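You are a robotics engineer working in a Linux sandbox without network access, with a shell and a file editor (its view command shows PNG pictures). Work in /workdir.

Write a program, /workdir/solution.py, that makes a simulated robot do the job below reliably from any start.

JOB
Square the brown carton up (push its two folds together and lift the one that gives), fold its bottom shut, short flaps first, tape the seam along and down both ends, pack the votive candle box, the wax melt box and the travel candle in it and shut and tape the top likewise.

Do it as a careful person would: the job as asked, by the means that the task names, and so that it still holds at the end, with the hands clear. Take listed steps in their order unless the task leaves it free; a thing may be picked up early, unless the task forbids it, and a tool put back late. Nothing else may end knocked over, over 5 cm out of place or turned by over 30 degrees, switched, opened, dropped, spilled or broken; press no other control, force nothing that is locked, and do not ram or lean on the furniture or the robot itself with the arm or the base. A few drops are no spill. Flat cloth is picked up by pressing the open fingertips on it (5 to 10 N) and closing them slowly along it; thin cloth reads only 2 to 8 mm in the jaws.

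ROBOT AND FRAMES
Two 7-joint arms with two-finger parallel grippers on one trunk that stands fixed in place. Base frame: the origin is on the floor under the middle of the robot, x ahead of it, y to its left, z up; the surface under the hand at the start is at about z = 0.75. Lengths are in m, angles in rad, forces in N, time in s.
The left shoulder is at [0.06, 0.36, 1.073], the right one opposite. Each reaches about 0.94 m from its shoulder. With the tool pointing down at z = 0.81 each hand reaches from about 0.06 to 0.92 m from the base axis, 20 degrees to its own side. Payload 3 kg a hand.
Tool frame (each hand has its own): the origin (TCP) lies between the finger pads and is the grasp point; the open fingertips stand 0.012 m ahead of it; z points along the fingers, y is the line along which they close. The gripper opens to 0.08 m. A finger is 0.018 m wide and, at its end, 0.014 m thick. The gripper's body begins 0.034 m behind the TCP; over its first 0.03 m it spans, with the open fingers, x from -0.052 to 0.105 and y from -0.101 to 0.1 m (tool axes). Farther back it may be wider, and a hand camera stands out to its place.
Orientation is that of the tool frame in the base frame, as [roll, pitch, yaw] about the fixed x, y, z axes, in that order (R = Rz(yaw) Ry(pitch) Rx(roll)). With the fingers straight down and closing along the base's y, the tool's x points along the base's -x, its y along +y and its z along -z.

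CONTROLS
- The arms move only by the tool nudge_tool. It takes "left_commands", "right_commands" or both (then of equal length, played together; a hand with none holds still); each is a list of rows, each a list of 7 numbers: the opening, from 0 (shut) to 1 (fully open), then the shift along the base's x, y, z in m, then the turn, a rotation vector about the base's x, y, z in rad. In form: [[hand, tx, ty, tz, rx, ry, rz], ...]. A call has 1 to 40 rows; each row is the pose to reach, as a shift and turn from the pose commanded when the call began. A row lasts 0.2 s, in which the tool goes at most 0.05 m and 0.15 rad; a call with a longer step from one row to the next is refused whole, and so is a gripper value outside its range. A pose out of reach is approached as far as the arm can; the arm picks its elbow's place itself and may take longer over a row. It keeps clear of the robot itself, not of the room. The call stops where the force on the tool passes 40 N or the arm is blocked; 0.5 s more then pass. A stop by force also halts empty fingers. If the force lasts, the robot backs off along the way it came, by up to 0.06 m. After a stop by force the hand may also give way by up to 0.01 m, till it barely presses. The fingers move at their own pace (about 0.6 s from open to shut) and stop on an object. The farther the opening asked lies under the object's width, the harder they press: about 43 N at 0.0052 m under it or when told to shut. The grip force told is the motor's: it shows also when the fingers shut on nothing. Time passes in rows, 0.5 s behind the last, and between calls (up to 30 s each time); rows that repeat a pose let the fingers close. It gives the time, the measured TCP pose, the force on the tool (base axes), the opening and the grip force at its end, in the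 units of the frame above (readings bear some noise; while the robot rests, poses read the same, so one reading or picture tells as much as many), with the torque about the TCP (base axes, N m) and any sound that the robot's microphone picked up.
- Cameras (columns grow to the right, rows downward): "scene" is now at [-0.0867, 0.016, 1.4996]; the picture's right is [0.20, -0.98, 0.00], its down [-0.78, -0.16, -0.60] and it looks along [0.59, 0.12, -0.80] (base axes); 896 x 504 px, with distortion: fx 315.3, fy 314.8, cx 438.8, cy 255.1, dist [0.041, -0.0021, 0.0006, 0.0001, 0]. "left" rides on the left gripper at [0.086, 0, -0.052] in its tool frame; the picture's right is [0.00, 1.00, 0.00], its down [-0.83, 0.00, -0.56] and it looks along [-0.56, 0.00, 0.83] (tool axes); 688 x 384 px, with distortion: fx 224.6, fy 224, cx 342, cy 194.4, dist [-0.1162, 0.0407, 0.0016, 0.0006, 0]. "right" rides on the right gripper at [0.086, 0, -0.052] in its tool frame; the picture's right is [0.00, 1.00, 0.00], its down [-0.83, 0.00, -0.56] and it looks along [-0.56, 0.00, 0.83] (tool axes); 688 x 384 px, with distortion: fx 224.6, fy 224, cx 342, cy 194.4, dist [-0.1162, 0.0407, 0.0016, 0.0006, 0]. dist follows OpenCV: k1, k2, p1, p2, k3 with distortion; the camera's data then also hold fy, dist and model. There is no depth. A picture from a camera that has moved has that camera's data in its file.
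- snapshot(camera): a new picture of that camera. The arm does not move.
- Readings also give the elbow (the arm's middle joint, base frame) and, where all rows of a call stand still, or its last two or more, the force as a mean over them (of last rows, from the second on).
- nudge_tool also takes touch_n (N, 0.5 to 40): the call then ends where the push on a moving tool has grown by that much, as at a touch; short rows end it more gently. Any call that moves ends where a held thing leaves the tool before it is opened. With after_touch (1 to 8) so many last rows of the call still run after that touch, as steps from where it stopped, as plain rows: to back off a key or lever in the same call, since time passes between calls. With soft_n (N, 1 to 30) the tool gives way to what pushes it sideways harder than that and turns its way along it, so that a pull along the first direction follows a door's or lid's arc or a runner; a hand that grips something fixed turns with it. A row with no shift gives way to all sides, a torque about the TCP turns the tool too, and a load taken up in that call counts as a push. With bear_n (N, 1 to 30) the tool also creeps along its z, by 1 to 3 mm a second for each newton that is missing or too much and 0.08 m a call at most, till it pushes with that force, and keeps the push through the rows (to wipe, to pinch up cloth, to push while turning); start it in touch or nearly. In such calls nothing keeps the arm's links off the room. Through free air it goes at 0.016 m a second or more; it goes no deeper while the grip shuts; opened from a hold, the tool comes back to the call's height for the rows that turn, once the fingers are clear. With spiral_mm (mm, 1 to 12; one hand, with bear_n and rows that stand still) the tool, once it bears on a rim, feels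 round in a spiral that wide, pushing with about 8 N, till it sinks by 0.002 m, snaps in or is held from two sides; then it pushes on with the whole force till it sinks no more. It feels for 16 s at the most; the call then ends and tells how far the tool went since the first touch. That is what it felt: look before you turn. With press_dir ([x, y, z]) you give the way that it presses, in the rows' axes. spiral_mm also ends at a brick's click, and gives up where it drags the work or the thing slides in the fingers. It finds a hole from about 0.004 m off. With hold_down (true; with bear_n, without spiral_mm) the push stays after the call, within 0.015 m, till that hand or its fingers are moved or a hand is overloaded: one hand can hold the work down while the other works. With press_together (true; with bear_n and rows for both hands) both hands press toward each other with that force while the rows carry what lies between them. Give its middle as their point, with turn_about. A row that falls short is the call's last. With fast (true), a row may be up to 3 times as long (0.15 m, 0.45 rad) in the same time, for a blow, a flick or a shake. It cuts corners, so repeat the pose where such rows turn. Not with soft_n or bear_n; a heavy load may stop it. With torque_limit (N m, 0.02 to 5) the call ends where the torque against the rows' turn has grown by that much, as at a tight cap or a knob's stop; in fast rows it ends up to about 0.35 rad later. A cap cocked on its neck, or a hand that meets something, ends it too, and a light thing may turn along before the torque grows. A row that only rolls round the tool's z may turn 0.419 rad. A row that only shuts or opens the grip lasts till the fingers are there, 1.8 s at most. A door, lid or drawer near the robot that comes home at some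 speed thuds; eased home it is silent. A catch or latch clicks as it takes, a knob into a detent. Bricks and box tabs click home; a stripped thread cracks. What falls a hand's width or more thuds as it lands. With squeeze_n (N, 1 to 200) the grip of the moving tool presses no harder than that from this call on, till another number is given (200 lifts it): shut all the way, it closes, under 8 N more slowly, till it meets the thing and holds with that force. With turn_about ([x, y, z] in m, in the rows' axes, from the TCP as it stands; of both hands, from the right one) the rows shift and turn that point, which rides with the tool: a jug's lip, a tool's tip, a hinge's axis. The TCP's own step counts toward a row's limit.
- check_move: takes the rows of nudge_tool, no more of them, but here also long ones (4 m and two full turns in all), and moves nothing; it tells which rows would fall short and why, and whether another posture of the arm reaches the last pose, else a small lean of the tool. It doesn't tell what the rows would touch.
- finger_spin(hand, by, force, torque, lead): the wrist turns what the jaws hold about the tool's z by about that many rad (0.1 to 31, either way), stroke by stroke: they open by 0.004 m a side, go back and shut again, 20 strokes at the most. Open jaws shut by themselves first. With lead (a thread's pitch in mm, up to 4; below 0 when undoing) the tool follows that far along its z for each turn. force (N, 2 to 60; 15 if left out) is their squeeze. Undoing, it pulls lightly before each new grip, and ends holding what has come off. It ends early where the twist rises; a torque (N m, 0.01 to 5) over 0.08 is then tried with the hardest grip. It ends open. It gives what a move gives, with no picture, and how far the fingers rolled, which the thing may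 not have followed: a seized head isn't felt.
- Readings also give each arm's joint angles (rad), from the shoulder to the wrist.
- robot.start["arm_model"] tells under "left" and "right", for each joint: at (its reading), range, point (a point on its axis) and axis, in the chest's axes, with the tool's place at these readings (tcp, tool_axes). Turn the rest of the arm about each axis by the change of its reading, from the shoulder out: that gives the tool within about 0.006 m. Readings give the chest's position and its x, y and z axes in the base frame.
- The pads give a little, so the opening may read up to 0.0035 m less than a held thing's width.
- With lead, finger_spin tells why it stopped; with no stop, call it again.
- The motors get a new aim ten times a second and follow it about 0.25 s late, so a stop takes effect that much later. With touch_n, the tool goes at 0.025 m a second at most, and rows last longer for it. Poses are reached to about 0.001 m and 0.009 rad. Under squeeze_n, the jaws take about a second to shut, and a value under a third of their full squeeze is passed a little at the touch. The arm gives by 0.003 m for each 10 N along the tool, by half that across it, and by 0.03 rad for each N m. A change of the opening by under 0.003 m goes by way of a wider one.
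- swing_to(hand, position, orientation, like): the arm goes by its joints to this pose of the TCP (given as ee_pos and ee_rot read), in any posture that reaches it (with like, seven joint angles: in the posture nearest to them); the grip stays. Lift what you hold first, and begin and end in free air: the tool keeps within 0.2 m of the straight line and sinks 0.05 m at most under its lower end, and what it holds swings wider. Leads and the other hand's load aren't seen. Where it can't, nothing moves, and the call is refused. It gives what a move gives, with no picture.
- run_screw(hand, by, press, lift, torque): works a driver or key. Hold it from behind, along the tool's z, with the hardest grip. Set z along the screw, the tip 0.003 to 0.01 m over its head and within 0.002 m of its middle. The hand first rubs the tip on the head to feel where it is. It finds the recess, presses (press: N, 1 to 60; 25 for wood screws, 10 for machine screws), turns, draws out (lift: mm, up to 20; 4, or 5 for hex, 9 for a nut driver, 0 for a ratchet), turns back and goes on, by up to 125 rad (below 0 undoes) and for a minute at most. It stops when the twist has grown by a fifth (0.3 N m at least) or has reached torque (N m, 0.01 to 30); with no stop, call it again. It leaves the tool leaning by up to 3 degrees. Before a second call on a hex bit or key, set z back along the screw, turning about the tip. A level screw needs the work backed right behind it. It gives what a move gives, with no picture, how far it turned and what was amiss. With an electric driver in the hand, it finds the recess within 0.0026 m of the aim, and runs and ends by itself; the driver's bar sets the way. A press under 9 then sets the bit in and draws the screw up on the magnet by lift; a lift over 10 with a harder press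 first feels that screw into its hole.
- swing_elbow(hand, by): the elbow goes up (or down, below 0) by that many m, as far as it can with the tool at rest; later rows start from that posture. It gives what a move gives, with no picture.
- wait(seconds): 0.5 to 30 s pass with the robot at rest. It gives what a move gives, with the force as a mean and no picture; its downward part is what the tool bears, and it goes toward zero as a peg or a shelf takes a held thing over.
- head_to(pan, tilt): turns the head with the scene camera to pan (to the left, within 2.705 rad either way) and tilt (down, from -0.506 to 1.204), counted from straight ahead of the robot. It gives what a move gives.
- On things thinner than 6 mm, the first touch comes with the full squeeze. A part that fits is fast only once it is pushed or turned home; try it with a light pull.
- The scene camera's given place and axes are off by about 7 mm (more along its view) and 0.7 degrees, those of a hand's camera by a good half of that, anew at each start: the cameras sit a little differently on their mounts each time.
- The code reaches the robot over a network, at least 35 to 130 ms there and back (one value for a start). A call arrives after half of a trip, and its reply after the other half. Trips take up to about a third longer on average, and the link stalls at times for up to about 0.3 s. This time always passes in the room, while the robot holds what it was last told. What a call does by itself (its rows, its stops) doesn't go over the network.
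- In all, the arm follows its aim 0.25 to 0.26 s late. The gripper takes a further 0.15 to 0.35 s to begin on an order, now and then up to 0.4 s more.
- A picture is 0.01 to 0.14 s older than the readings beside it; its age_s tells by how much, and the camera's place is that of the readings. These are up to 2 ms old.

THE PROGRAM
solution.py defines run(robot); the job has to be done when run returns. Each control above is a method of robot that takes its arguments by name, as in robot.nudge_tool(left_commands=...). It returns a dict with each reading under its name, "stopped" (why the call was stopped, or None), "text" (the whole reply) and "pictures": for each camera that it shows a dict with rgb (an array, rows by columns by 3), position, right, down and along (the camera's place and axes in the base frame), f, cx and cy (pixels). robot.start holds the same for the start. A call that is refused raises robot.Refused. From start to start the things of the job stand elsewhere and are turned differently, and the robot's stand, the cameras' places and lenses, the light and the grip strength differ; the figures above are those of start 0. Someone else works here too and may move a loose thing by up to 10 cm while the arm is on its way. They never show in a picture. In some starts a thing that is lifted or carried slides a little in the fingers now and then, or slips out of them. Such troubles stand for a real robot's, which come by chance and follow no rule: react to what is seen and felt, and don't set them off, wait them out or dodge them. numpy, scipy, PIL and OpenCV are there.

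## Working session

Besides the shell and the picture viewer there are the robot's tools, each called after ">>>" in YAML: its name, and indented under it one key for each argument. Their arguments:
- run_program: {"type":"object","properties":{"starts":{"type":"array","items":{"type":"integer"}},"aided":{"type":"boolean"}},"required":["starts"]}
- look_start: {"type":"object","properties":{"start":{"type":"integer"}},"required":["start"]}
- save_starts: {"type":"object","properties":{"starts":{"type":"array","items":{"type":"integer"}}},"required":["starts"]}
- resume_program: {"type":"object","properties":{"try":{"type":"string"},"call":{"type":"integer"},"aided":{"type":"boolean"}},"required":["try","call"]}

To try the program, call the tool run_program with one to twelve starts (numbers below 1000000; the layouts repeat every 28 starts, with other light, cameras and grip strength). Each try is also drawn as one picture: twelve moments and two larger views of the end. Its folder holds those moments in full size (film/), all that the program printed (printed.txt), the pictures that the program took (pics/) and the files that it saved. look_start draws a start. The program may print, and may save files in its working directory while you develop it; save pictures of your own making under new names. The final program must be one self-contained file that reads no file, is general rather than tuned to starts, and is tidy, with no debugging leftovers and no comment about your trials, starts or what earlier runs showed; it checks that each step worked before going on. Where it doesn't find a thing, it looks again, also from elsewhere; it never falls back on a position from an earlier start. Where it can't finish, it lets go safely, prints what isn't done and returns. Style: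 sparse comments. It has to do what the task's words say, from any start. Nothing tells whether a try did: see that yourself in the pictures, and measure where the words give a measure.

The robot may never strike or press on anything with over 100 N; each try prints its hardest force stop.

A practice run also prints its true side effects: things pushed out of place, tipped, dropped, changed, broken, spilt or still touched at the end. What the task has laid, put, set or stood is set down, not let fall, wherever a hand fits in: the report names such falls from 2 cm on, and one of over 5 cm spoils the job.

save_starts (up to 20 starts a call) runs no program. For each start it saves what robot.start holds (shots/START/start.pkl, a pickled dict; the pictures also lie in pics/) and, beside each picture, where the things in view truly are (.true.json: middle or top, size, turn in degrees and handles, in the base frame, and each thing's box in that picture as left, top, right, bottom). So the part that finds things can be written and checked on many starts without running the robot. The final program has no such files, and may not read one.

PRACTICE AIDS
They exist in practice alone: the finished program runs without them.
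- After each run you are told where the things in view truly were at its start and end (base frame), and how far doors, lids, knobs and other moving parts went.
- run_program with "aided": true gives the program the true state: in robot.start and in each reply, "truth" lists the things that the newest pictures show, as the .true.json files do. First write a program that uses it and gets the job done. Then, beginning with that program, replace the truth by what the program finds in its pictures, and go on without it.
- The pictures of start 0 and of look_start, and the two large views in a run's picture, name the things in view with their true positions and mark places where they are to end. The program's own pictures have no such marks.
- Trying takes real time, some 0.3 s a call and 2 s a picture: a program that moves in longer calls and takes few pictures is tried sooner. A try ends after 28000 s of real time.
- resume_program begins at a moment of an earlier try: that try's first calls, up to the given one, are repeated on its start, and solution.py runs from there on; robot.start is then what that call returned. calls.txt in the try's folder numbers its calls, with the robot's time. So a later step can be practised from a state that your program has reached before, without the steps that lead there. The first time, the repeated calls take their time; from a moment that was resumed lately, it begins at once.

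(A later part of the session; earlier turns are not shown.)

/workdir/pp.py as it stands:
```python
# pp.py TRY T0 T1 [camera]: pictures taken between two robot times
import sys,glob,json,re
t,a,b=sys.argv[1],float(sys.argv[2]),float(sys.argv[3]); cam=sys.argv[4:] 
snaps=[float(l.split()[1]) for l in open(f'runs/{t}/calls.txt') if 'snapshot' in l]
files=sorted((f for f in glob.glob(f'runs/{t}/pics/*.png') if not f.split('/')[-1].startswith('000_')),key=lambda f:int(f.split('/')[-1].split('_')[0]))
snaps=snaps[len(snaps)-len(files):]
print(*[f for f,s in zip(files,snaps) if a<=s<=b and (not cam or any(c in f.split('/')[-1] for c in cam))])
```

>>> run_program:
  starts: [124,125,126,127,128,129,130,131,132,133,134,135]

```text
start 124: the program ran to its end; ended at 909 s after 639 calls; force stops 0; side effects: none; picture: runs/088_start124/film.png
truly, at the start (base frame, m): votive candle box middle [0.391, 0.373, 0.77], turned 87.0 degrees; brown carton inside top [0.521, 0.225, 0.823], turned -115.0 degrees; wax melt box middle [0.457, 0.522, 0.764], turned 69.0 degrees; travel candle middle [0.657, 0.455, 0.77], turned 174.0 degrees; brown carton back wall middle [0.5, 0.081, 0.761], turned to 178.0 degrees (shut 90.0, open 0.0); brown carton back top flap middle [0.576, 0.045, 0.761], turned to 0.0 degrees (shut 90.0, open 0.0); brown carton back bottom flap middle [0.424, 0.117, 0.761], turned to 0.0 degrees (shut 90.0, open 0.0); red tape gun middle [0.484, -0.12, 0.779], turned 6.0 degrees; brown carton front top flap middle [0.635, 0.172, 0.752], turned to 0.0 degrees (shut 90.0, open 0.0); brown carton front bottom flap middle [0.484, 0.243, 0.752], turned to 0.0 degrees (shut 90.0, open 0.0); brown carton left wall middle [0.572, 0.235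, 0.758], turned to 2.0 degrees (shut 90.0, open 0.0); brown carton left bottom flap middle [0.5, 0.269, 0.758], turned to 0.0 degrees (shut 90.0, open 0.0); brown carton left top flap middle [0.645, 0.2, 0.758], turned to 0.0 degrees (shut 90.0, open 0.0); carton leaflet middle [0.808, 0.204, 0.883], turned -91.0 degrees
truly, at the end (base frame, m): brown carton middle [0.476, 0.157, 0.8], turned 2.0 degrees; brown carton left top flap middle [0.416, 0.084, 0.844], turned to 89.8 degrees (shut 90.0, open 0.0); brown carton front top flap middle [0.478, 0.121, 0.848], turned to 90.1 degrees (shut 90.0, open 0.0); brown carton back top flap middle [0.486, 0.049, 0.848], turned to 90.0 degrees (shut 90.0, open 0.0); brown carton left wall middle [0.38, 0.081, 0.8], turned to 87.3 degrees (shut 90.0, open 0.0); brown carton right top flap middle [0.548, 0.086, 0.844], turned to 89.8 degrees (shut 90.0, open 0.0); brown carton back wall middle [0.488, 0.013, 0.8], turned to 92.7 degrees (shut 90.0, open 0.0); red tape gun middle [0.489, -0.12, 0.779], turned 6.0 degrees
truly, parts that move: brown carton back wall turns from 90 (shut) to 0 (open) degrees: 178 at the start, 45 to 178 on the way, 92.7 at the end; brown carton back top flap turns from 90 (shut) to 0 (open) degrees: 0 at the start, -92.9 to 90.4 on the way, 90 at the end; brown carton back bottom flap turns from 90 (shut) to 0 (open) degrees: 0 at the start, -1.7 to 90.4 on the way, 90 at the end; brown carton front top flap turns from 90 (shut) to 0 (open) degrees: 0 at the start, -94 to 90.3 on the way, 90.1 at the end; brown carton front bottom flap turns from 90 (shut) to 0 (open) degrees: 0 at the start, -1.5 to 90.3 on the way, 90 at the end; brown carton left wall turns from 90 (shut) to 0 (open)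 degrees: 2 at the start, 2 to 135 on the way, 87.3 at the end; brown carton left bottom flap turns from 90 (shut) to 0 (open) degrees: 0 at the start, 0 to 104.4 on the way, 89.7 at the end; brown carton left top flap turns from 90 (shut) to 0 (open) degrees: 0 at the start, 0 to 102.5 on the way, 89.8 at the end

start 125: the program ran to its end; ended at 1094 s after 669 calls; force stops 0; side effects: none; picture: runs/088_start125/film.png
truly, at the start (base frame, m): brown carton middle [0.623, -0.302, 0.752], turned -122.0 degrees; votive candle box middle [0.834, -0.267, 0.77], turned 99.0 degrees; brown carton inside top [0.588, -0.28, 0.823], turned -122.0 degrees; wax melt box middle [0.847, -0.062, 0.764], turned -118.0 degrees; travel candle middle [0.931, -0.158, 0.77], turned 18.0 degrees; brown carton back bottom flap middle [0.479, -0.377, 0.761], turned to 0.0 degrees (shut 90.0, open 0.0); brown carton right bottom flap middle [0.466, -0.405, 0.754], turned to -0.0 degrees (shut 90.0, open 0.0); brown carton back wall middle [0.55, -0.421, 0.761], turned to 178.0 degrees (shut 90.0, open 0.0); brown carton back top flap middle [0.621, -0.465, 0.761], turned to 0.0 degrees (shut 90.0, open 0.0); brown carton front bottom flap middle [0.552, -0.258, 0.752], turned to 0.0 degrees (shut 90.0, open 0.0); red tape gun middle [0.428, -0.622, 0.779], turned -49.0 degrees; brown carton left bottom flap middle [0.571, -0.235, 0.758], turned to 0.0 degrees (shut 90.0, open 0.0); brown carton left wall middle [0.639, -0.277, 0.758], turned to 2.0 degrees (shut 90.0, open 0.0); brown carton front top flap middle [0.695, -0.346, 0.752], turned to 0.0 degrees (shut 90.0, open 0.0); brown carton left top flap middle [0.707, -0.319, 0.758], turned to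 0.0 degrees (shut 90.0, open 0.0)
truly, at the end (base frame, m): brown carton middle [0.602, -0.397, 0.8], turned -155.0 degrees; brown carton right top flap middle [0.509, -0.359, 0.844], turned to 89.8 degrees (shut 90.0, open 0.0); brown carton back top flap middle [0.551, -0.302, 0.848], turned to 90.2 degrees (shut 90.0, open 0.0); brown carton front top flap middle [0.587, -0.365, 0.848], turned to 90.2 degrees (shut 90.0, open 0.0); brown carton right wall middle [0.477, -0.376, 0.8], turned to 87.3 degrees (shut 90.0, open 0.0); brown carton left top flap middle [0.63, -0.307, 0.844], turned to 89.8 degrees (shut 90.0, open 0.0); brown carton back wall middle [0.537, -0.269, 0.8], turned to 92.7 degrees (shut 90.0, open 0.0); brown carton left wall middle [0.662, -0.291, 0.8], turned to 87.3 degrees (shut 90.0, open 0.0); red tape gun middle [0.43, -0.624, 0.779], turned -49.0 degrees
truly, parts that move: brown carton back bottom flap turns from 90 (shut) to 0 (open) degrees: 0 at the start, -1.5 to 90.3 on the way, 90 at the end; brown carton right bottom flap turns from 90 (shut) to 0 (open) degrees: -0 at the start, -0 to 106.1 on the way, 89.7 at the end; brown carton back wall turns from 90 (shut) to 0 (open) degrees: 178 at the start, 45 to 178 on the way, 92.7 at the end; brown carton back top flap turns from 90 (shut) to 0 (open) degrees: 0 at the start, -92.4 to 90.3 on the way, 90.2 at the end; brown carton front bottom flap turns from 90 (shut) to 0 (open) degrees: 0 at the start, -1.8 to 90.4 on the way, 90 at the end; brown carton left bottom flap turns from 90 (shut) to 0 (open) degrees: 0 at the start, 0 to 104.1 on the way, 89.7 at the end; brown carton left wall turns from 90 (shut) to 0 (open) degrees: 2 at the start, 2 to 135.1 on the way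, 87.3 at the end; brown carton front top flap turns from 90 (shut) to 0 (open) degrees: 0 at the start, -92.7 to 90.4 on the way, 90.2 at the end

start 126: the program ran to its end; ended at 923 s after 665 calls; force stops 0; side effects: none; picture: runs/088_start126/film.png
truly, at the start (base frame, m): brown carton middle [0.537, 0.22, 0.752], turned -72.0 degrees; votive candle box middle [0.605, 0.418, 0.77], turned -86.0 degrees; brown carton inside top [0.497, 0.207, 0.823], turned -72.0 degrees; wax melt box middle [0.48, 0.393, 0.764], turned 84.0 degrees; travel candle middle [0.744, 0.36, 0.77], turned -34.0 degrees; carton leaflet middle [0.857, 0.062, 0.883], turned -95.0 degrees; red tape gun middle [0.557, -0.115, 0.779], turned 13.0 degrees; brown carton back top flap middle [0.66, 0.112, 0.761], turned to 0.0 degrees (shut 90.0, open 0.0); brown carton back wall middle [0.58, 0.086, 0.761], turned to 178.0 degrees (shut 90.0, open 0.0); brown carton back bottom flap middle [0.5, 0.061, 0.761], turned to 0.0 degrees (shut 90.0, open 0.0); brown carton left bottom flap middle [0.452, 0.224, 0.758], turned to 0.0 degrees (shut 90.0, open 0.0); brown carton left wall middle [0.528, 0.248, 0.758], turned to 2.0 degrees (shut 90.0, open 0.0); brown carton front bottom flap middle [0.457, 0.194, 0.752], turned to 0.0 degrees (shut 90.0, open 0.0); brown carton left top flap middle [0.604, 0.273, 0.758], turned to 0.0 degrees (shut 90.0, open 0.0); brown carton front top flap middle [0.617, 0.245, 0.752], turned to 0.0 degrees (shut 90.0, open 0.0)
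truly, at the end (base frame, m): brown carton middle [0.499, 0.02, 0.8], turned -179.0 degrees; brown carton right top flap middle [0.429, 0.092, 0.844], turned to 89.8 degrees (shut 90.0, open 0.0); brown carton back top flap middle [0.491, 0.128, 0.848], turned to 90.0 degrees (shut 90.0, open 0.0); brown carton front top flap middle [0.499, 0.056, 0.848], turned to 90.1 degrees (shut 90.0, open 0.0); brown carton right wall middle [0.393, 0.09, 0.8], turned to 87.3 degrees (shut 90.0, open 0.0); brown carton left top flap middle [0.561, 0.091, 0.844], turned to 89.8 degrees (shut 90.0, open 0.0); brown carton back wall middle [0.491, 0.163, 0.8], turned to 92.7 degrees (shut 90.0, open 0.0); red tape gun middle [0.562, -0.115, 0.779], turned 13.0 degrees
truly, parts that move: brown carton back top flap turns from 90 (shut) to 0 (open) degrees: 0 at the start, -92.8 to 90.3 on the way, 90 at the end; brown carton back wall turns from 90 (shut) to 0 (open) degrees: 178 at the start, 45 to 178 on the way, 92.7 at the end; brown carton back bottom flap turns from 90 (shut) to 0 (open) degrees: 0 at the start, -1.5 to 90.3 on the way, 90 at the end; brown carton left bottom flap turns from 90 (shut) to 0 (open) degrees: 0 at the start, 0 to 104.8 on the way, 89.7 at the end; brown carton left wall turns from 90 (shut) to 0 (open) degrees: 2 at the start, 2 to 135 on the way, 87.3 at the end; brown carton front bottom flap turns from 90 (shut) to 0 (open) degrees: 0 at the start, -1.7 to 90.4 on the way, 90 at the end; brown carton left top flap turns from 90 (shut) to 0 (open) degrees: 0 at the start, -0.2 to 103.7 on the way, 89.8 at the end; brown carton front top flap turns from 90 (shut) to 0 (open) degrees: 0 at the start, -93.4 to 90.4 on the way, 90.1 at the end
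Trouble in pack: stopped in row 10 (left hand): the held thing left the tool; the commanded pose is now the measured one

start 127: the program ran to its end; ended at 866 s after 602 calls; force stops 0; side effects: none; picture: runs/088_start127/film.png
truly, at the start (base frame, m): votive candle box middle [0.557, 0.447, 0.77], turned -63.0 degrees; brown carton inside top [0.487, 0.142, 0.823], turned -101.0 degrees; wax melt box middle [0.447, 0.43, 0.764], turned -94.0 degrees; travel candle middle [0.692, 0.363, 0.77], turned 143.0 degrees; brown carton back wall middle [0.502, -0.003, 0.761], turned to 178.0 degrees (shut 90.0, open 0.0); brown carton back bottom flap middle [0.42, 0.013, 0.761], turned to 0.0 degrees (shut 90.0, open 0.0); brown carton back top flap middle [0.585, -0.019, 0.761], turned to 0.0 degrees (shut 90.0, open 0.0); brown carton front bottom flap middle [0.446, 0.15, 0.752], turned to 0.0 degrees (shut 90.0, open 0.0); brown carton left wall middle [0.534, 0.164, 0.758], turned to 2.0 degrees (shut 90.0, open 0.0); brown carton left bottom flap middle [0.456, 0.179, 0.758], turned to 0.0 degrees (shut 90.0, open 0.0); brown carton front top flap middle [0.611, 0.119, 0.752], turned to 0.0 degrees (shut 90.0, open 0.0); brown carton left top flap middle [0.613, 0.149, 0.758], turned to 0.0 degrees (shut 90.0, open 0.0); red tape gun middle [0.482, -0.197, 0.779], turned 9.0 degrees; carton leaflet middle [0.85, 0.076, 0.883], turned -86.0 degrees
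truly, at the end (base frame, m): brown carton middle [0.501, -0.015, 0.8], turned -177.0 degrees; brown carton right top flap middle [0.428, 0.055, 0.844], turned to 89.9 degrees (shut 90.0, open 0.0); brown carton back top flap middle [0.489, 0.093, 0.848], turned to 90.2 degrees (shut 90.0, open 0.0); brown carton front top flap middle [0.499, 0.021, 0.848], turned to 90.2 degrees (shut 90.0, open 0.0); brown carton right wall middle [0.392, 0.051, 0.8], turned to 87.3 degrees (shut 90.0, open 0.0); brown carton left top flap middle [0.56, 0.059, 0.844], turned to 89.9 degrees (shut 90.0, open 0.0); brown carton back wall middle [0.487, 0.128, 0.8], turned to 92.7 degrees (shut 90.0, open 0.0); red tape gun middle [0.483, -0.201, 0.779], turned 8.0 degrees
truly, parts that move: brown carton back wall turns from 90 (shut) to 0 (open) degrees: 178 at the start, 45 to 178 on the way, 92.7 at the end; brown carton back bottom flap turns from 90 (shut) to 0 (open) degrees: 0 at the start, -1.4 to 90.3 on the way, 90 at the end; brown carton back top flap turns from 90 (shut) to 0 (open) degrees: 0 at the start, -94 to 90.3 on the way, 90.2 at the end; brown carton front bottom flap turns from 90 (shut) to 0 (open) degrees: 0 at the start, -1.7 to 90.4 on the way, 90 at the end; brown carton left wall turns from 90 (shut) to 0 (open) degrees: 2 at the start, 2 to 135 on the way, 87.3 at the end; brown carton left bottom flap turns from 90 (shut) to 0 (open) degrees: 0 at the start, 0 to 105.3 on the way, 89.7 at the end; brown carton front top flap turns from 90 (shut) to 0 (open) degrees: 0 at the start, -93.8 to 90.4 on the way, 90.2 at the end; brown carton left top flap turns from 90 (shut) to 0 (open) degrees: 0 at the start, 0 to 103.3 on the way, 89.9 at the end

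start 128: the program ran to its end; ended at 990 s after 645 calls; force stops 0; side effects: none; picture: runs/088_start128/film.png
truly, at the start (base frame, m): votive candle box middle [0.551, 0.368, 0.77], turned 45.0 degrees; brown carton inside top [0.491, 0.165, 0.823], turned -105.0 degrees; wax melt box middle [0.436, 0.37, 0.764], turned 66.0 degrees; travel candle middle [0.693, 0.33, 0.77], turned -25.0 degrees; brown carton back wall middle [0.495, 0.019, 0.761], turned to 178.0 degrees (shut 90.0, open 0.0); brown carton back top flap middle [0.575, -0.004, 0.761], turned to 0.0 degrees (shut 90.0, open 0.0); brown carton back bottom flap middle [0.414, 0.041, 0.761], turned to 0.0 degrees (shut 90.0, open 0.0); brown carton front top flap middle [0.613, 0.131, 0.752], turned to 0.0 degrees (shut 90.0, open 0.0); brown carton left wall middle [0.54, 0.183, 0.758], turned to 2.0 degrees (shut 90.0, open 0.0); brown carton left top flap middle [0.617, 0.161, 0.758], turned to 0.0 degrees (shut 90.0, open 0.0); brown carton front bottom flap middle [0.451, 0.176, 0.752], turned to 0.0 degrees (shut 90.0, open 0.0); brown carton left bottom flap middle [0.463, 0.204, 0.758], turned to 0.0 degrees (shut 90.0, open 0.0); carton leaflet middle [0.875, 0.115, 0.883], turned -93.0 degrees; red tape gun middle [0.597, -0.26, 0.779], turned -16.0 degrees
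truly, at the end (base frame, m): brown carton middle [0.498, 0.032, 0.8], turned -177.0 degrees; brown carton right top flap middle [0.425, 0.102, 0.844], turned to 89.7 degrees (shut 90.0, open 0.0); brown carton back top flap middle [0.486, 0.14, 0.848], turned to 89.8 degrees (shut 90.0, open 0.0); brown carton front top flap middle [0.496, 0.068, 0.848], turned to 89.9 degrees (shut 90.0, open 0.0); brown carton right wall middle [0.389, 0.099, 0.8], turned to 87.3 degrees (shut 90.0, open 0.0); brown carton left top flap middle [0.557, 0.105, 0.844], turned to 89.7 degrees (shut 90.0, open 0.0); brown carton back wall middle [0.485, 0.175, 0.8], turned to 92.7 degrees (shut 90.0, open 0.0)
truly, parts that move: brown carton back wall turns from 90 (shut) to 0 (open) degrees: 178 at the start, 45 to 178 on the way, 92.7 at the end; brown carton back top flap turns from 90 (shut) to 0 (open) degrees: 0 at the start, -93.6 to 90.3 on the way, 89.8 at the end; brown carton back bottom flap turns from 90 (shut) to 0 (open) degrees: 0 at the start, -1.5 to 90.3 on the way, 90 at the end; brown carton front top flap turns from 90 (shut) to 0 (open) degrees: 0 at the start, -92.5 to 90.4 on the way, 89.9 at the end; brown carton left wall turns from 90 (shut) to 0 (open) degrees: 2 at the start, 2 to 135 on the way, 87.3 at the end; brown carton left top flap turns from 90 (shut) to 0 (open) degrees: 0 at the start, 0 to 103.6 on the way, 89.7 at the end; brown carton front bottom flap turns from 90 (shut) to 0 (open) degrees: 0 at the start, -1.7 to 90.4 on the way, 90 at the end; brown carton left bottom flap turns from 90 (shut) to 0 (open) degrees: 0 at the start, -0.1 to 105 on the way, 89.7 at the end
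Trouble in seal: stopped in row 14 (right hand): the held thing left the tool; the commanded pose is now the measured one

start 129: the program ran to its end; ended at 946 s after 664 calls; force stops 0; side effects: none; picture: runs/088_start129/film.png
truly, at the start (base frame, m): brown carton middle [0.441, 0.101, 0.752], turned -5.0 degrees; votive candle box middle [0.416, 0.333, 0.77], turned 115.0 degrees; brown carton inside top [0.437, 0.059, 0.823], turned -5.0 degrees; wax melt box middle [0.589, 0.297, 0.764], turned 7.0 degrees; travel candle middle [0.513, 0.407, 0.77], turned 18.0 degrees; brown carton back bottom flap middle [0.573, 0.006, 0.761], turned to 0.0 degrees (shut 90.0, open 0.0); brown carton back wall middle [0.58, 0.09, 0.761], turned to 178.0 degrees (shut 90.0, open 0.0); red tape gun middle [0.537, -0.149, 0.779], turned 6.0 degrees; brown carton front bottom flap middle [0.434, 0.018, 0.752], turned to 0.0 degrees (shut 90.0, open 0.0); brown carton left bottom flap middle [0.404, 0.024, 0.758], turned to 0.0 degrees (shut 90.0, open 0.0); brown carton left wall middle [0.411, 0.104, 0.758], turned to 2.0 degrees (shut 90.0, open 0.0); brown carton back top flap middle [0.587, 0.173, 0.761], turned to 0.0 degrees (shut 90.0, open 0.0); brown carton front top flap middle [0.448, 0.185, 0.752], turned to 0.0 degrees (shut 90.0, open 0.0); brown carton left top flap middle [0.417, 0.183, 0.758], turned to 0.0 degrees (shut 90.0, open 0.0); carton leaflet middle [0.81, 0.176, 0.883], turned -100.0 degrees
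truly, at the end (base frame, m): brown carton middle [0.488, 0.0, 0.8], turned -176.0 degrees; brown carton right top flap middle [0.415, 0.069, 0.844], turned to 89.9 degrees (shut 90.0, open 0.0); brown carton back top flap middle [0.476, 0.108, 0.848], turned to 90.2 degrees (shut 90.0, open 0.0); brown carton front top flap middle [0.486, 0.036, 0.848], turned to 90.2 degrees (shut 90.0, open 0.0); brown carton right wall middle [0.379, 0.066, 0.8], turned to 87.9 degrees (shut 90.0, open 0.0); brown carton left top flap middle [0.547, 0.075, 0.844], turned to 89.9 degrees (shut 90.0, open 0.0); brown carton back wall middle [0.474, 0.143, 0.8], turned to 92.1 degrees (shut 90.0, open 0.0); red tape gun middle [0.538, -0.148, 0.779], turned 6.0 degrees
truly, parts that move: brown carton back bottom flap turns from 90 (shut) to 0 (open) degrees: 0 at the start, -1.5 to 90.3 on the way, 90 at the end; brown carton back wall turns from 90 (shut) to 0 (open) degrees: 178 at the start, 45 to 178 on the way, 92.1 at the end; brown carton front bottom flap turns from 90 (shut) to 0 (open) degrees: 0 at the start, -1.7 to 90.4 on the way, 90 at the end; brown carton left bottom flap turns from 90 (shut) to 0 (open) degrees: 0 at the start, 0 to 106.6 on the way, 89.7 at the end; brown carton left wall turns from 90 (shut) to 0 (open) degrees: 2 at the start, 2 to 135 on the way, 87.9 at the end; brown carton back top flap turns from 90 (shut) to 0 (open) degrees: 0 at the start, -93.8 to 90.3 on the way, 90.2 at the end; brown carton front top flap turns from 90 (shut) to 0 (open) degrees: 0 at the start, -93.6 to 90.4 on the way, 90.2 at the end; brown carton left top flap turns from 90 (shut) to 0 (open) degrees: 0 at the start, 0 to 102.7 on the way, 89.9 at the end

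start 130: the program ran to its end; ended at 1045 s after 702 calls; force stops 0; side effects: none; picture: runs/088_start130/film.png
truly, at the start (base frame, m): brown carton middle [0.41, 0.237, 0.752], turned 17.0 degrees; votive candle box middle [0.484, 0.568, 0.77], turned -44.0 degrees; brown carton inside top [0.422, 0.197, 0.823], turned 17.0 degrees; wax melt box middle [0.32, 0.447, 0.764], turned 105.0 degrees; travel candle middle [0.459, 0.471, 0.77], turned 14.0 degrees; red tape gun middle [0.472, -0.039, 0.779], turned 13.0 degrees; brown carton back bottom flap middle [0.568, 0.198, 0.761], turned to 0.0 degrees (shut 90.0, open 0.0); brown carton front bottom flap middle [0.435, 0.157, 0.752], turned to 0.0 degrees (shut 90.0, open 0.0); brown carton left bottom flap middle [0.405, 0.152, 0.758], turned to 0.0 degrees (shut 90.0, open 0.0); brown carton back wall middle [0.543, 0.278, 0.761], turned to 178.0 degrees (shut 90.0, open 0.0); brown carton left wall middle [0.381, 0.228, 0.758], turned to 2.0 degrees (shut 90.0, open 0.0); carton leaflet middle [0.781, 0.164, 0.883], turned -97.0 degrees; brown carton back top flap middle [0.519, 0.359, 0.761], turned to 0.0 degrees (shut 90.0, open 0.0); brown carton left top flap middle [0.357, 0.304, 0.758], turned to 0.0 degrees (shut 90.0, open 0.0); brown carton front top flap middle [0.385, 0.317, 0.752], turned to 0.0 degrees (shut 90.0, open 0.0)
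truly, at the end (base frame, m): brown carton middle [0.474, 0.288, 0.8], turned 3.0 degrees; brown carton left top flap middle [0.415, 0.214, 0.844], turned to 89.9 degrees (shut 90.0, open 0.0); brown carton front top flap middle [0.476, 0.252, 0.848], turned to 90.2 degrees (shut 90.0, open 0.0); brown carton back top flap middle [0.486, 0.18, 0.848], turned to 90.1 degrees (shut 90.0, open 0.0); brown carton left wall middle [0.38, 0.21, 0.8], turned to 87.4 degrees (shut 90.0, open 0.0); brown carton right top flap middle [0.547, 0.219, 0.844], turned to 89.9 degrees (shut 90.0, open 0.0); brown carton back wall middle [0.489, 0.145, 0.8], turned to 92.6 degrees (shut 90.0, open 0.0); brown carton right wall middle [0.583, 0.222, 0.8], turned to 87.4 degrees (shut 90.0, open 0.0); red tape gun middle [0.472, -0.039, 0.779], turned 13.0 degrees
truly, parts that move: brown carton back bottom flap turns from 90 (shut) to 0 (open) degrees: 0 at the start, -1.7 to 90.3 on the way, 90 at the end; brown carton front bottom flap turns from 90 (shut) to 0 (open) degrees: 0 at the start, -1.5 to 90.4 on the way, 90 at the end; brown carton left bottom flap turns from 90 (shut) to 0 (open) degrees: 0 at the start, 0 to 105.3 on the way, 89.7 at the end; brown carton back wall turns from 90 (shut) to 0 (open) degrees: 178 at the start, 45 to 178 on the way, 92.6 at the end; brown carton left wall turns from 90 (shut) to 0 (open) degrees: 2 at the start, 2 to 135 on the way, 87.4 at the end; brown carton back top flap turns from 90 (shut) to 0 (open) degrees: 0 at the start, -93.5 to 90.3 on the way, 90.1 at the end; brown carton left top flap turns from 90 (shut) to 0 (open) degrees: 0 at the start, 0 to 101.9 on the way, 89.9 at the end; brown carton front top flap turns from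 90 (shut) to 0 (open) degrees: 0 at the start, -92.5 to 90.3 on the way, 90.2 at the end
Trouble in square: stopped in row 18 (right hand): the force on the tool changed by as much as was asked; the commanded pose now lies on the row's line, as far along as the tool got

start 131: the program ran to its end; ended at 884 s after 607 calls; force stops 0; side effects: none; picture: runs/088_start131/film.png
truly, at the start (base frame, m): votive candle box middle [0.665, 0.489, 0.77], turned 115.0 degrees; brown carton inside top [0.598, 0.21, 0.823], turned -90.0 degrees; wax melt box middle [0.58, 0.506, 0.764], turned -86.0 degrees; travel candle middle [0.699, 0.356, 0.77], turned -35.0 degrees; brown carton back wall middle [0.64, 0.07, 0.761], turned to 178.0 degrees (shut 90.0, open 0.0); brown carton right bottom flap middle [0.56, 0.04, 0.754], turned to -0.0 degrees (shut 90.0, open 0.0); brown carton back bottom flap middle [0.556, 0.07, 0.761], turned to 0.0 degrees (shut 90.0, open 0.0); brown carton back top flap middle [0.724, 0.07, 0.761], turned to 0.0 degrees (shut 90.0, open 0.0); red tape gun middle [0.659, -0.163, 0.779], turned 5.0 degrees; brown carton front bottom flap middle [0.556, 0.21, 0.752], turned to 0.0 degrees (shut 90.0, open 0.0); brown carton left wall middle [0.64, 0.24, 0.758], turned to 2.0 degrees (shut 90.0, open 0.0); brown carton left bottom flap middle [0.56, 0.24, 0.758], turned to 0.0 degrees (shut 90.0, open 0.0); brown carton front top flap middle [0.724, 0.21, 0.752], turned to 0.0 degrees (shut 90.0, open 0.0); brown carton left top flap middle [0.72, 0.24, 0.758], turned to 0.0 degrees (shut 90.0, open 0.0); carton leaflet middle [0.969, 0.14, 0.883], turned -90.0 degrees
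truly, at the end (base frame, m): brown carton middle [0.592, -0.017, 0.8], turned -178.0 degrees; brown carton right top flap middle [0.52, 0.054, 0.844], turned to 89.8 degrees (shut 90.0, open 0.0); brown carton back top flap middle [0.581, 0.091, 0.848], turned to 90.2 degrees (shut 90.0, open 0.0); brown carton front top flap middle [0.59, 0.019, 0.848], turned to 90.2 degrees (shut 90.0, open 0.0); brown carton right wall middle [0.484, 0.051, 0.8], turned to 87.3 degrees (shut 90.0, open 0.0); brown carton left top flap middle [0.652, 0.056, 0.844], turned to 89.8 degrees (shut 90.0, open 0.0); brown carton back wall middle [0.58, 0.126, 0.8], turned to 92.7 degrees (shut 90.0, open 0.0); red tape gun middle [0.661, -0.168, 0.779], turned 2.0 degrees
truly, parts that move: brown carton back wall turns from 90 (shut) to 0 (open) degrees: 178 at the start, 45 to 178 on the way, 92.7 at the end; brown carton right bottom flap turns from 90 (shut) to 0 (open) degrees: -0 at the start, -0 to 104.1 on the way, 89.7 at the end; brown carton back bottom flap turns from 90 (shut) to 0 (open) degrees: 0 at the start, -1.4 to 90.3 on the way, 90 at the end; brown carton back top flap turns from 90 (shut) to 0 (open) degrees: 0 at the start, -93 to 90.3 on the way, 90.2 at the end; brown carton front bottom flap turns from 90 (shut) to 0 (open) degrees: 0 at the start, -1.7 to 90.4 on the way, 90 at the end; brown carton left wall turns from 90 (shut) to 0 (open) degrees: 2 at the start, 2 to 135 on the way, 87.3 at the end; brown carton left bottom flap turns from 90 (shut) to 0 (open) degrees: 0 at the start, 0 to 104 on the way, 89.7 at the end; brown carton front top flap turns from 90 (shut) to 0 (open) degrees: 0 at the start, -91.3 to 90.3 on the way, 90.2 at the end
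Trouble in carry: the carton has been moved

start 132: the program ran to its end; ended at 856 s after 562 calls; force stops 0; side effects: none; picture: runs/088_start132/film.png
truly, at the start (base frame, m): brown carton middle [0.507, 0.271, 0.752], turned -55.0 degrees; votive candle box middle [0.509, 0.48, 0.77], turned -103.0 degrees; brown carton inside top [0.473, 0.247, 0.823], turned -55.0 degrees; wax melt box middle [0.416, 0.473, 0.764], turned -57.0 degrees; travel candle middle [0.651, 0.516, 0.77], turned -100.0 degrees; brown carton back bottom flap middle [0.518, 0.108, 0.761], turned to 0.0 degrees (shut 90.0, open 0.0); brown carton back wall middle [0.587, 0.156, 0.761], turned to 178.0 degrees (shut 90.0, open 0.0); brown carton front bottom flap middle [0.438, 0.223, 0.752], turned to 0.0 degrees (shut 90.0, open 0.0); red tape gun middle [0.562, -0.101, 0.779], turned 0.0 degrees; brown carton left bottom flap middle [0.425, 0.25, 0.758], turned to 0.0 degrees (shut 90.0, open 0.0); brown carton back top flap middle [0.656, 0.204, 0.761], turned to 0.0 degrees (shut 90.0, open 0.0); brown carton left wall middle [0.49, 0.296, 0.758], turned to 2.0 degrees (shut 90.0, open 0.0); brown carton front top flap middle [0.576, 0.319, 0.752], turned to 0.0 degrees (shut 90.0, open 0.0); brown carton left top flap middle [0.556, 0.341, 0.758], turned to 0.0 degrees (shut 90.0, open 0.0); carton leaflet middle [0.867, 0.208, 0.883], turned -85.0 degrees
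truly, at the end (base frame, m): brown carton middle [0.475, 0.157, 0.8], turned 3.0 degrees; brown carton left top flap middle [0.416, 0.084, 0.844], turned to 89.9 degrees (shut 90.0, open 0.0); brown carton front top flap middle [0.477, 0.122, 0.848], turned to 90.2 degrees (shut 90.0, open 0.0); brown carton back top flap middle [0.487, 0.05, 0.848], turned to 90.0 degrees (shut 90.0, open 0.0); brown carton left wall middle [0.38, 0.08, 0.8], turned to 87.4 degrees (shut 90.0, open 0.0); brown carton right top flap middle [0.548, 0.088, 0.844], turned to 89.9 degrees (shut 90.0, open 0.0); brown carton back wall middle [0.489, 0.014, 0.8], turned to 92.6 degrees (shut 90.0, open 0.0); red tape gun middle [0.564, -0.1, 0.779], turned 0.0 degrees
truly, parts that move: brown carton back bottom flap turns from 90 (shut) to 0 (open) degrees: 0 at the start, -1.8 to 90.4 on the way, 90 at the end; brown carton back wall turns from 90 (shut) to 0 (open) degrees: 178 at the start, 45 to 178 on the way, 92.6 at the end; brown carton front bottom flap turns from 90 (shut) to 0 (open) degrees: 0 at the start, -1.5 to 90.3 on the way, 90 at the end; brown carton left bottom flap turns from 90 (shut) to 0 (open) degrees: 0 at the start, 0 to 105.8 on the way, 89.7 at the end; brown carton back top flap turns from 90 (shut) to 0 (open) degrees: 0 at the start, -92.9 to 90.4 on the way, 90 at the end; brown carton left wall turns from 90 (shut) to 0 (open) degrees: 2 at the start, 2 to 135 on the way, 87.4 at the end; brown carton front top flap turns from 90 (shut) to 0 (open) degrees: 0 at the start, -93.4 to 90.4 on the way, 90.2 at the end; brown carton left top flap turns from 90 (shut) to 0 (open) degrees: 0 at the start, 0 to 94.6 on the way, 89.9 at the end

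start 133: the program ran to its end; ended at 1011 s after 655 calls; force stops 0; side effects: none; picture: runs/088_start133/film.png
truly, at the start (base frame, m): votive candle box middle [0.473, 0.492, 0.77], turned -70.0 degrees; brown carton inside top [0.606, 0.319, 0.823], turned -108.0 degrees; wax melt box middle [0.423, 0.335, 0.764], turned 16.0 degrees; travel candle middle [0.719, 0.48, 0.77], turned 161.0 degrees; brown carton back bottom flap middle [0.523, 0.199, 0.761], turned to 0.0 degrees (shut 90.0, open 0.0); brown carton back wall middle [0.603, 0.173, 0.761], turned to 178.0 degrees (shut 90.0, open 0.0); brown carton back top flap middle [0.683, 0.147, 0.761], turned to 0.0 degrees (shut 90.0, open 0.0); red tape gun middle [0.587, -0.141, 0.779], turned 13.0 degrees; brown carton front bottom flap middle [0.567, 0.332, 0.752], turned to 0.0 degrees (shut 90.0, open 0.0); brown carton left bottom flap middle [0.58, 0.36, 0.758], turned to 0.0 degrees (shut 90.0, open 0.0); brown carton left wall middle [0.656, 0.335, 0.758], turned to 2.0 degrees (shut 90.0, open 0.0); carton leaflet middle [0.879, 0.095, 0.883], turned -87.0 degrees
truly, at the end (base frame, m): brown carton middle [0.484, 0.001, 0.8], turned -177.0 degrees; brown carton right top flap middle [0.411, 0.07, 0.844], turned to 89.8 degrees (shut 90.0, open 0.0); brown carton back top flap middle [0.472, 0.108, 0.848], turned to 90.2 degrees (shut 90.0, open 0.0); brown carton front top flap middle [0.482, 0.036, 0.848], turned to 90.2 degrees (shut 90.0, open 0.0); brown carton right wall middle [0.375, 0.067, 0.8], turned to 87.4 degrees (shut 90.0, open 0.0); brown carton left top flap middle [0.543, 0.074, 0.844], turned to 89.8 degrees (shut 90.0, open 0.0);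 brown carton back wall middle [0.47, 0.144, 0.8], turned to 92.6 degrees (shut 90.0, open 0.0); red tape gun middle [0.59, -0.149, 0.779], turned 9.0 degrees
truly, parts that move: brown carton back bottom flap turns from 90 (shut) to 0 (open) degrees: 0 at the start, -1.5 to 90.3 on the way, 90 at the end; brown carton back wall turns from 90 (shut) to 0 (open) degrees: 178 at the start, 45 to 178 on the way, 92.6 at the end; brown carton back top flap turns from 90 (shut) to 0 (open) degrees: 0 at the start, -95.2 to 90.3 on the way, 90.2 at the end; brown carton front bottom flap turns from 90 (shut) to 0 (open) degrees: 0 at the start, -1.7 to 90.4 on the way, 90 at the end; brown carton left bottom flap turns from 90 (shut) to 0 (open) degrees: 0 at the start, 0 to 104.8 on the way, 89.7 at the end; brown carton left wall turns from 90 (shut) to 0 (open) degrees: 2 at the start, 2 to 135 on the way, 87.4 at the end; brown carton left top flap turns from 90 (shut) to 0 (open) degrees: 0 at the start, 0 to 102 on the way, 89.8 at the end; brown carton front top flap turns from 90 (shut) to 0 (open) degrees: 0 at the start, -94.5 to 90.4 on the way, 90.2 at the end
Trouble in square: stopped in row 3 (left hand): the held thing left the tool; the commanded pose is now the measured one
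Trouble in carry: the carton has been moved

start 134: the program ran to its end; ended at 972 s after 640 calls; force stops 0; side effects: none; picture: runs/088_start134/film.png
truly, at the start (base frame, m): votive candle box middle [0.784, -0.136, 0.77], turned 22.0 degrees; brown carton inside top [0.665, -0.315, 0.823], turned -120.0 degrees; wax melt box middle [0.709, -0.086, 0.764], turned -138.0 degrees; travel candle middle [0.863, -0.048, 0.77], turned 47.0 degrees; red tape gun middle [0.434, -0.565, 0.779], turned -28.0 degrees; brown carton back bottom flap middle [0.558, -0.415, 0.761], turned to 0.0 degrees (shut 90.0, open 0.0); brown carton right bottom flap middle [0.547, -0.443, 0.754], turned to -0.0 degrees (shut 90.0, open 0.0); brown carton back wall middle [0.631, -0.457, 0.761], turned to 178.0 degrees (shut 90.0, open 0.0); brown carton front bottom flap middle [0.629, -0.294, 0.752], turned to 0.0 degrees (shut 90.0, open 0.0); brown carton back top flap middle [0.703, -0.499, 0.761], turned to 0.0 degrees (shut 90.0, open 0.0); brown carton left bottom flap middle [0.647, -0.27, 0.758], turned to 0.0 degrees (shut 90.0, open 0.0); brown carton left wall middle [0.716, -0.31, 0.758], turned to 2.0 degrees (shut 90.0, open 0.0); brown carton left top flap middle [0.785, -0.35, 0.758], turned to 0.0 degrees (shut 90.0, open 0.0); advent candle middle [0.237, -0.753, 0.808], turned 45.0 degrees; advent candle middle [0.276, -0.792, 0.808], turned 45.0 degrees
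truly, at the end (base frame, m): brown carton middle [0.608, -0.381, 0.8], turned -169.0 degrees; brown carton right top flap middle [0.526, -0.322, 0.844], turned to 89.9 degrees (shut 90.0, open 0.0); brown carton back top flap middle [0.581, -0.276, 0.848], turned to 90.2 degrees (shut 90.0, open 0.0); brown carton front top flap middle [0.601, -0.346, 0.848], turned to 90.2 degrees (shut 90.0, open 0.0); brown carton right wall middle [0.491, -0.331, 0.8], turned to 87.3 degrees (shut 90.0, open 0.0); brown carton left top flap middle [0.656, -0.299, 0.844], turned to 89.9 degrees (shut 90.0, open 0.0); brown carton back wall middle [0.574, -0.241, 0.8], turned to 92.7 degrees (shut 90.0, open 0.0); red tape gun middle [0.435, -0.569, 0.779], turned -28.0 degrees
truly, parts that move: brown carton back bottom flap turns from 90 (shut) to 0 (open) degrees: 0 at the start, -1.5 to 90.3 on the way, 90 at the end; brown carton right bottom flap turns from 90 (shut) to 0 (open) degrees: -0 at the start, -0 to 107 on the way, 89.7 at the end; brown carton back wall turns from 90 (shut) to 0 (open) degrees: 178 at the start, 45 to 178 on the way, 92.7 at the end; brown carton front bottom flap turns from 90 (shut) to 0 (open) degrees: 0 at the start, -1.8 to 90.4 on the way, 90 at the end; brown carton back top flap turns from 90 (shut) to 0 (open) degrees: 0 at the start, -91.9 to 90.3 on the way, 90.2 at the end; brown carton left bottom flap turns from 90 (shut) to 0 (open) degrees: 0 at the start, 0 to 104.8 on the way, 89.7 at the end; brown carton left wall turns from 90 (shut) to 0 (open) degrees: 2 at the start, 2 to 135 on the way, 87.3 at the end; brown carton left top flap turns from 90 (shut) to 0 (open) degrees: 0 at the start, -0.1 to 104 on the way, 89.9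 at the end

start 135: the program ran to its end; ended at 881 s after 610 calls; force stops 0; side effects: none; picture: runs/088_start135/film.png
truly, at the start (base frame, m): brown carton middle [0.453, 0.27, 0.752], turned -99.0 degrees; votive candle box middle [0.57, 0.587, 0.77], turned 13.0 degrees; brown carton inside top [0.411, 0.276, 0.823], turned -99.0 degrees; wax melt box middle [0.377, 0.474, 0.764], turned 36.0 degrees; travel candle middle [0.677, 0.472, 0.77], turned 56.0 degrees; brown carton back top flap middle [0.514, 0.119, 0.761], turned to 0.0 degrees (shut 90.0, open 0.0); brown carton back wall middle [0.432, 0.132, 0.761], turned to 178.0 degrees (shut 90.0, open 0.0); red tape gun middle [0.533, -0.109, 0.779], turned 18.0 degrees; brown carton back bottom flap middle [0.349, 0.145, 0.761], turned to 0.0 degrees (shut 90.0, open 0.0); brown carton left bottom flap middle [0.379, 0.312, 0.758], turned to 0.0 degrees (shut 90.0, open 0.0); brown carton left wall middle [0.458, 0.3, 0.758], turned to 2.0 degrees (shut 90.0, open 0.0); brown carton front top flap middle [0.536, 0.257, 0.752], turned to 0.0 degrees (shut 90.0, open 0.0); brown carton front bottom flap middle [0.37, 0.283, 0.752], turned to 0.0 degrees (shut 90.0, open 0.0); brown carton left top flap middle [0.537, 0.288, 0.758], turned to 0.0 degrees (shut 90.0, open 0.0); advent candle middle [0.5, -0.315, 0.808], turned 90.0 degrees; advent candle middle [0.445, -0.315, 0.808], turned 90.0 degrees
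truly, at the end (base frame, m): brown carton middle [0.522, 0.029, 0.8], turned -177.0 degrees; brown carton right top flap middle [0.449, 0.098, 0.844], turned to 89.9 degrees (shut 90.0, open 0.0); brown carton back top flap middle [0.51, 0.136, 0.848], turned to 90.2 degrees (shut 90.0, open 0.0); brown carton front top flap middle [0.52, 0.064, 0.848], turned to 90.2 degrees (shut 90.0, open 0.0); brown carton right wall middle [0.413, 0.095, 0.8], turned to 87.3 degrees (shut 90.0, open 0.0); brown carton left top flap middle [0.581, 0.102, 0.844], turned to 89.9 degrees (shut 90.0, open 0.0); brown carton back wall middle [0.508, 0.172, 0.8], turned to 92.7 degrees (shut 90.0, open 0.0); red tape gun middle [0.536, -0.113, 0.779], turned 15.0 degrees
truly, parts that move: brown carton back top flap turns from 90 (shut) to 0 (open) degrees: 0 at the start, -92 to 90.4 on the way, 90.2 at the end; brown carton back wall turns from 90 (shut) to 0 (open) degrees: 178 at the start, 45 to 178 on the way, 92.7 at the end; brown carton back bottom flap turns from 90 (shut) to 0 (open) degrees: 0 at the start, -0.6 to 90.4 on the way, 90 at the end; brown carton left bottom flap turns from 90 (shut) to 0 (open) degrees: 0 at the start, 0 to 105.3 on the way, 89.7 at the end; brown carton left wall turns from 90 (shut) to 0 (open) degrees: 2 at the start, 2 to 135 on the way, 87.3 at the end; brown carton front top flap turns from 90 (shut) to 0 (open) degrees: 0 at the start, -92.6 to 90.4 on the way, 90.2 at the end; brown carton front bottom flap turns from 90 (shut) to 0 (open) degrees: 0 at the start, -1.7 to 90.4 on the way, 90 at the end; brown carton left top flap turns from 90 (shut) to 0 (open) degrees: 0 at the start, -0.3 to 103.3 on the way, 89.9 at the end
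```

```bash
cd /workdir && cp solution.py final_088.py && cp -r src src_088 && python ver.py 088
```

```text
(no output)
```

View /workdir/v/a.png

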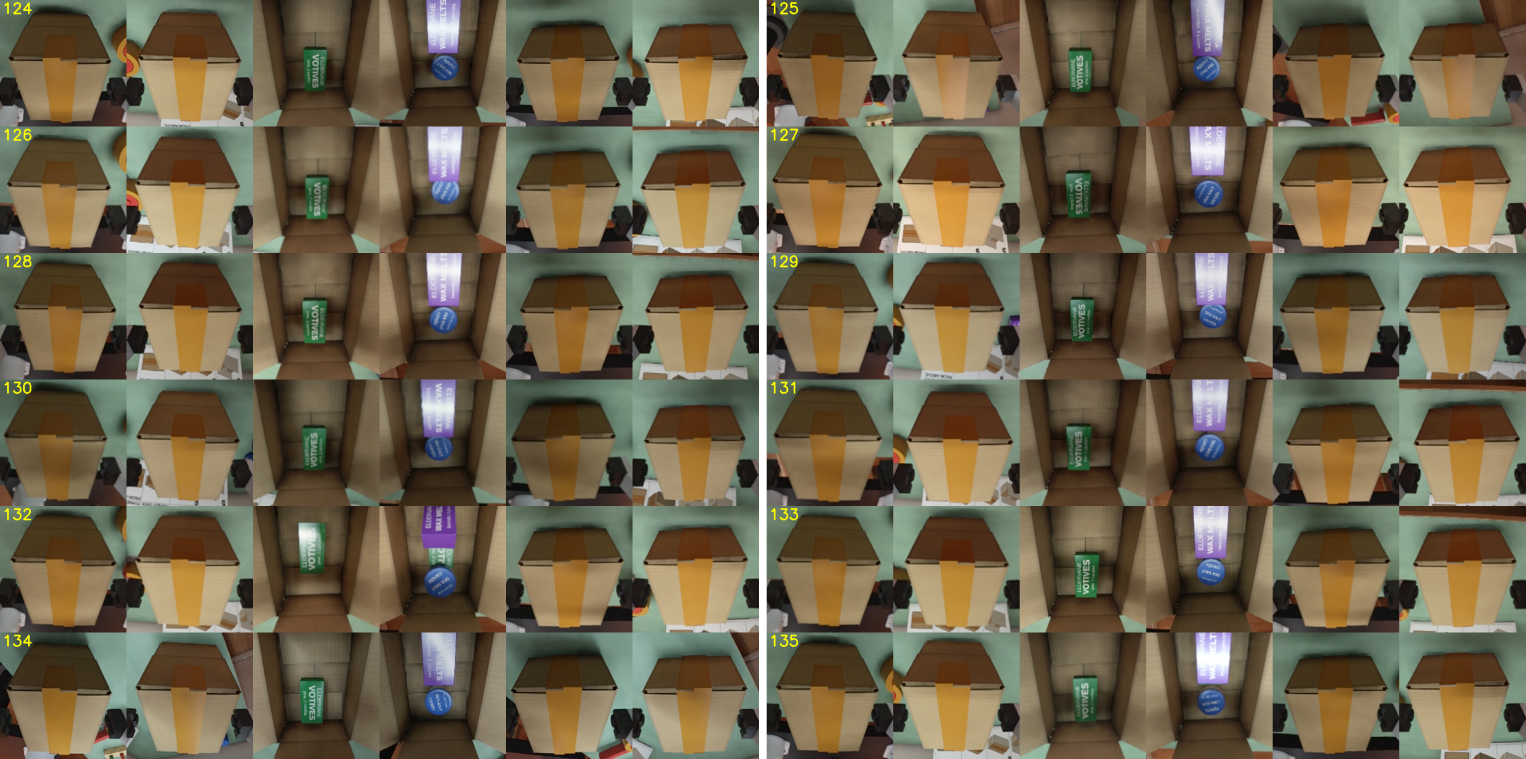

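```bash
cd /workdir && python pp.py 088_start132 440 640 | sed 's/runs.088_start132.pics.//g'; awk '$2>=470 && $2<=620' runs/088_start132/calls.txt | awk '{printf "%s:%d:%s ", $1,$2,substr($4,1,2)}'
```

```text
326_scene.png 327_left.png 328_right.png 331_scene.png 332_left.png 333_right.png 341_scene.png 342_left.png 343_right.png 345_left.png 346_scene.png 353_scene.png 361_left.png 363_left.png 364_scene.png 371_scene.png 379_left.png 382_left.png 383_scene.png 390_scene.png 396_left.png 399_scene.png 400_left.png 401_right.png 406_scene.png 407_left.png 408_right.png 415_scene.png 416_left.png 417_right.png 419_scene.png 420_left.png 431_scene.png 432_left.png 433_right.png 435_scene.png 436_left.png
299:472:nu 300:476:nu 301:479:nu 302:480:nu 303:482:nu 304:484:sw 305:485:nu 306:485:sn 307:485:sn 308:485:sn 309:490:nu 310:491:sn 311:491:sn 312:492:nu 313:495:nu 314:496:nu 315:497:nu 316:499:nu 317:503:nu 318:503:sn 319:505:nu 320:507:nu 321:507:nu 322:508:nu 323:509:nu 324:512:nu 325:514:nu 326:514:sn 327:517:nu 328:517:sn 329:517:sn 330:519:nu 331:521:nu 332:523:nu 333:524:nu 334:526:nu 335:530:nu 336:530:sn 337:532:nu 338:534:nu 339:535:nu 340:535:nu 341:536:nu 342:539:nu 343:542:nu 344:542:sn 345:545:nu 346:547:nu 347:547:sn 348:548:sn 349:549:nu 350:552:nu 351:554:nu 352:555:nu 353:557:nu 354:561:nu 355:561:sn 356:563:nu 357:564:nu 358:565:nu 359:568:nu 360:570:nu 361:570:sn 362:573:nu 363:575:nu 364:575:sn 365:576:sn 366:576:sn 367:577:nu 368:579:nu 369:582:sw 370:583:nu 371:583:sn 372:583:sn 373:583:sn 374:585:nu 375:588:nu 376:590:nu 377:593:nu 378:594:nu 379:596:nu 380:596:sn 381:596:sn 382:596:sn 383:598:nu 384:598:sn 385:598:sn 386:599:nu 387:601:nu 388:605:nu 389:607:nu 390:609:nu 391:610:nu 392:615:nu 393:617:nu 394:618:nu 395:619:nu 396:619:sn 397:619:sn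 398:620:sn 
```

```bash
cd /workdir && P=runs/088_start132/pics; python - <<'EOF'
import cv2,numpy as np
P='runs/088_start132/pics/'
def crop(n):
    im=cv2.imread(P+n+'.png'); im=(255*(im/255)**0.65).astype(np.uint8)
    h,w=im.shape[:2]
    c=im[h//2-190:h//2+110,w//2-150:w//2+150] if 'scene' not in n else im[h//2-120:h//2+180,w//2-100:w//2+200]
    c=c.copy(); cv2.putText(c,n,(3,14),0,0.5,(0,255,255),1); return c
N=['345_left','353_scene','361_left','363_left','371_scene','379_left','396_left','400_left','401_right','407_left']
cv2.imwrite('v/a.png',np.vstack([np.hstack([crop(n) for n in N[:5]]),np.hstack([crop(n) for n in N[5:]])]))
EOF
grep -n "^GOODS" -A3 src/*.py
```

```text
src/e_things.py:70:GOODS = {'votive candle box': ('green', (0.09, 0.046, 0.04)), 'wax melt box': ('purple', (0.085, 0.05, 0.028)),
src/e_things.py-71-         'travel candle': ('blue', (0.056, 0.056, 0.04))}
src/e_things.py-72-
src/e_things.py-73-
```

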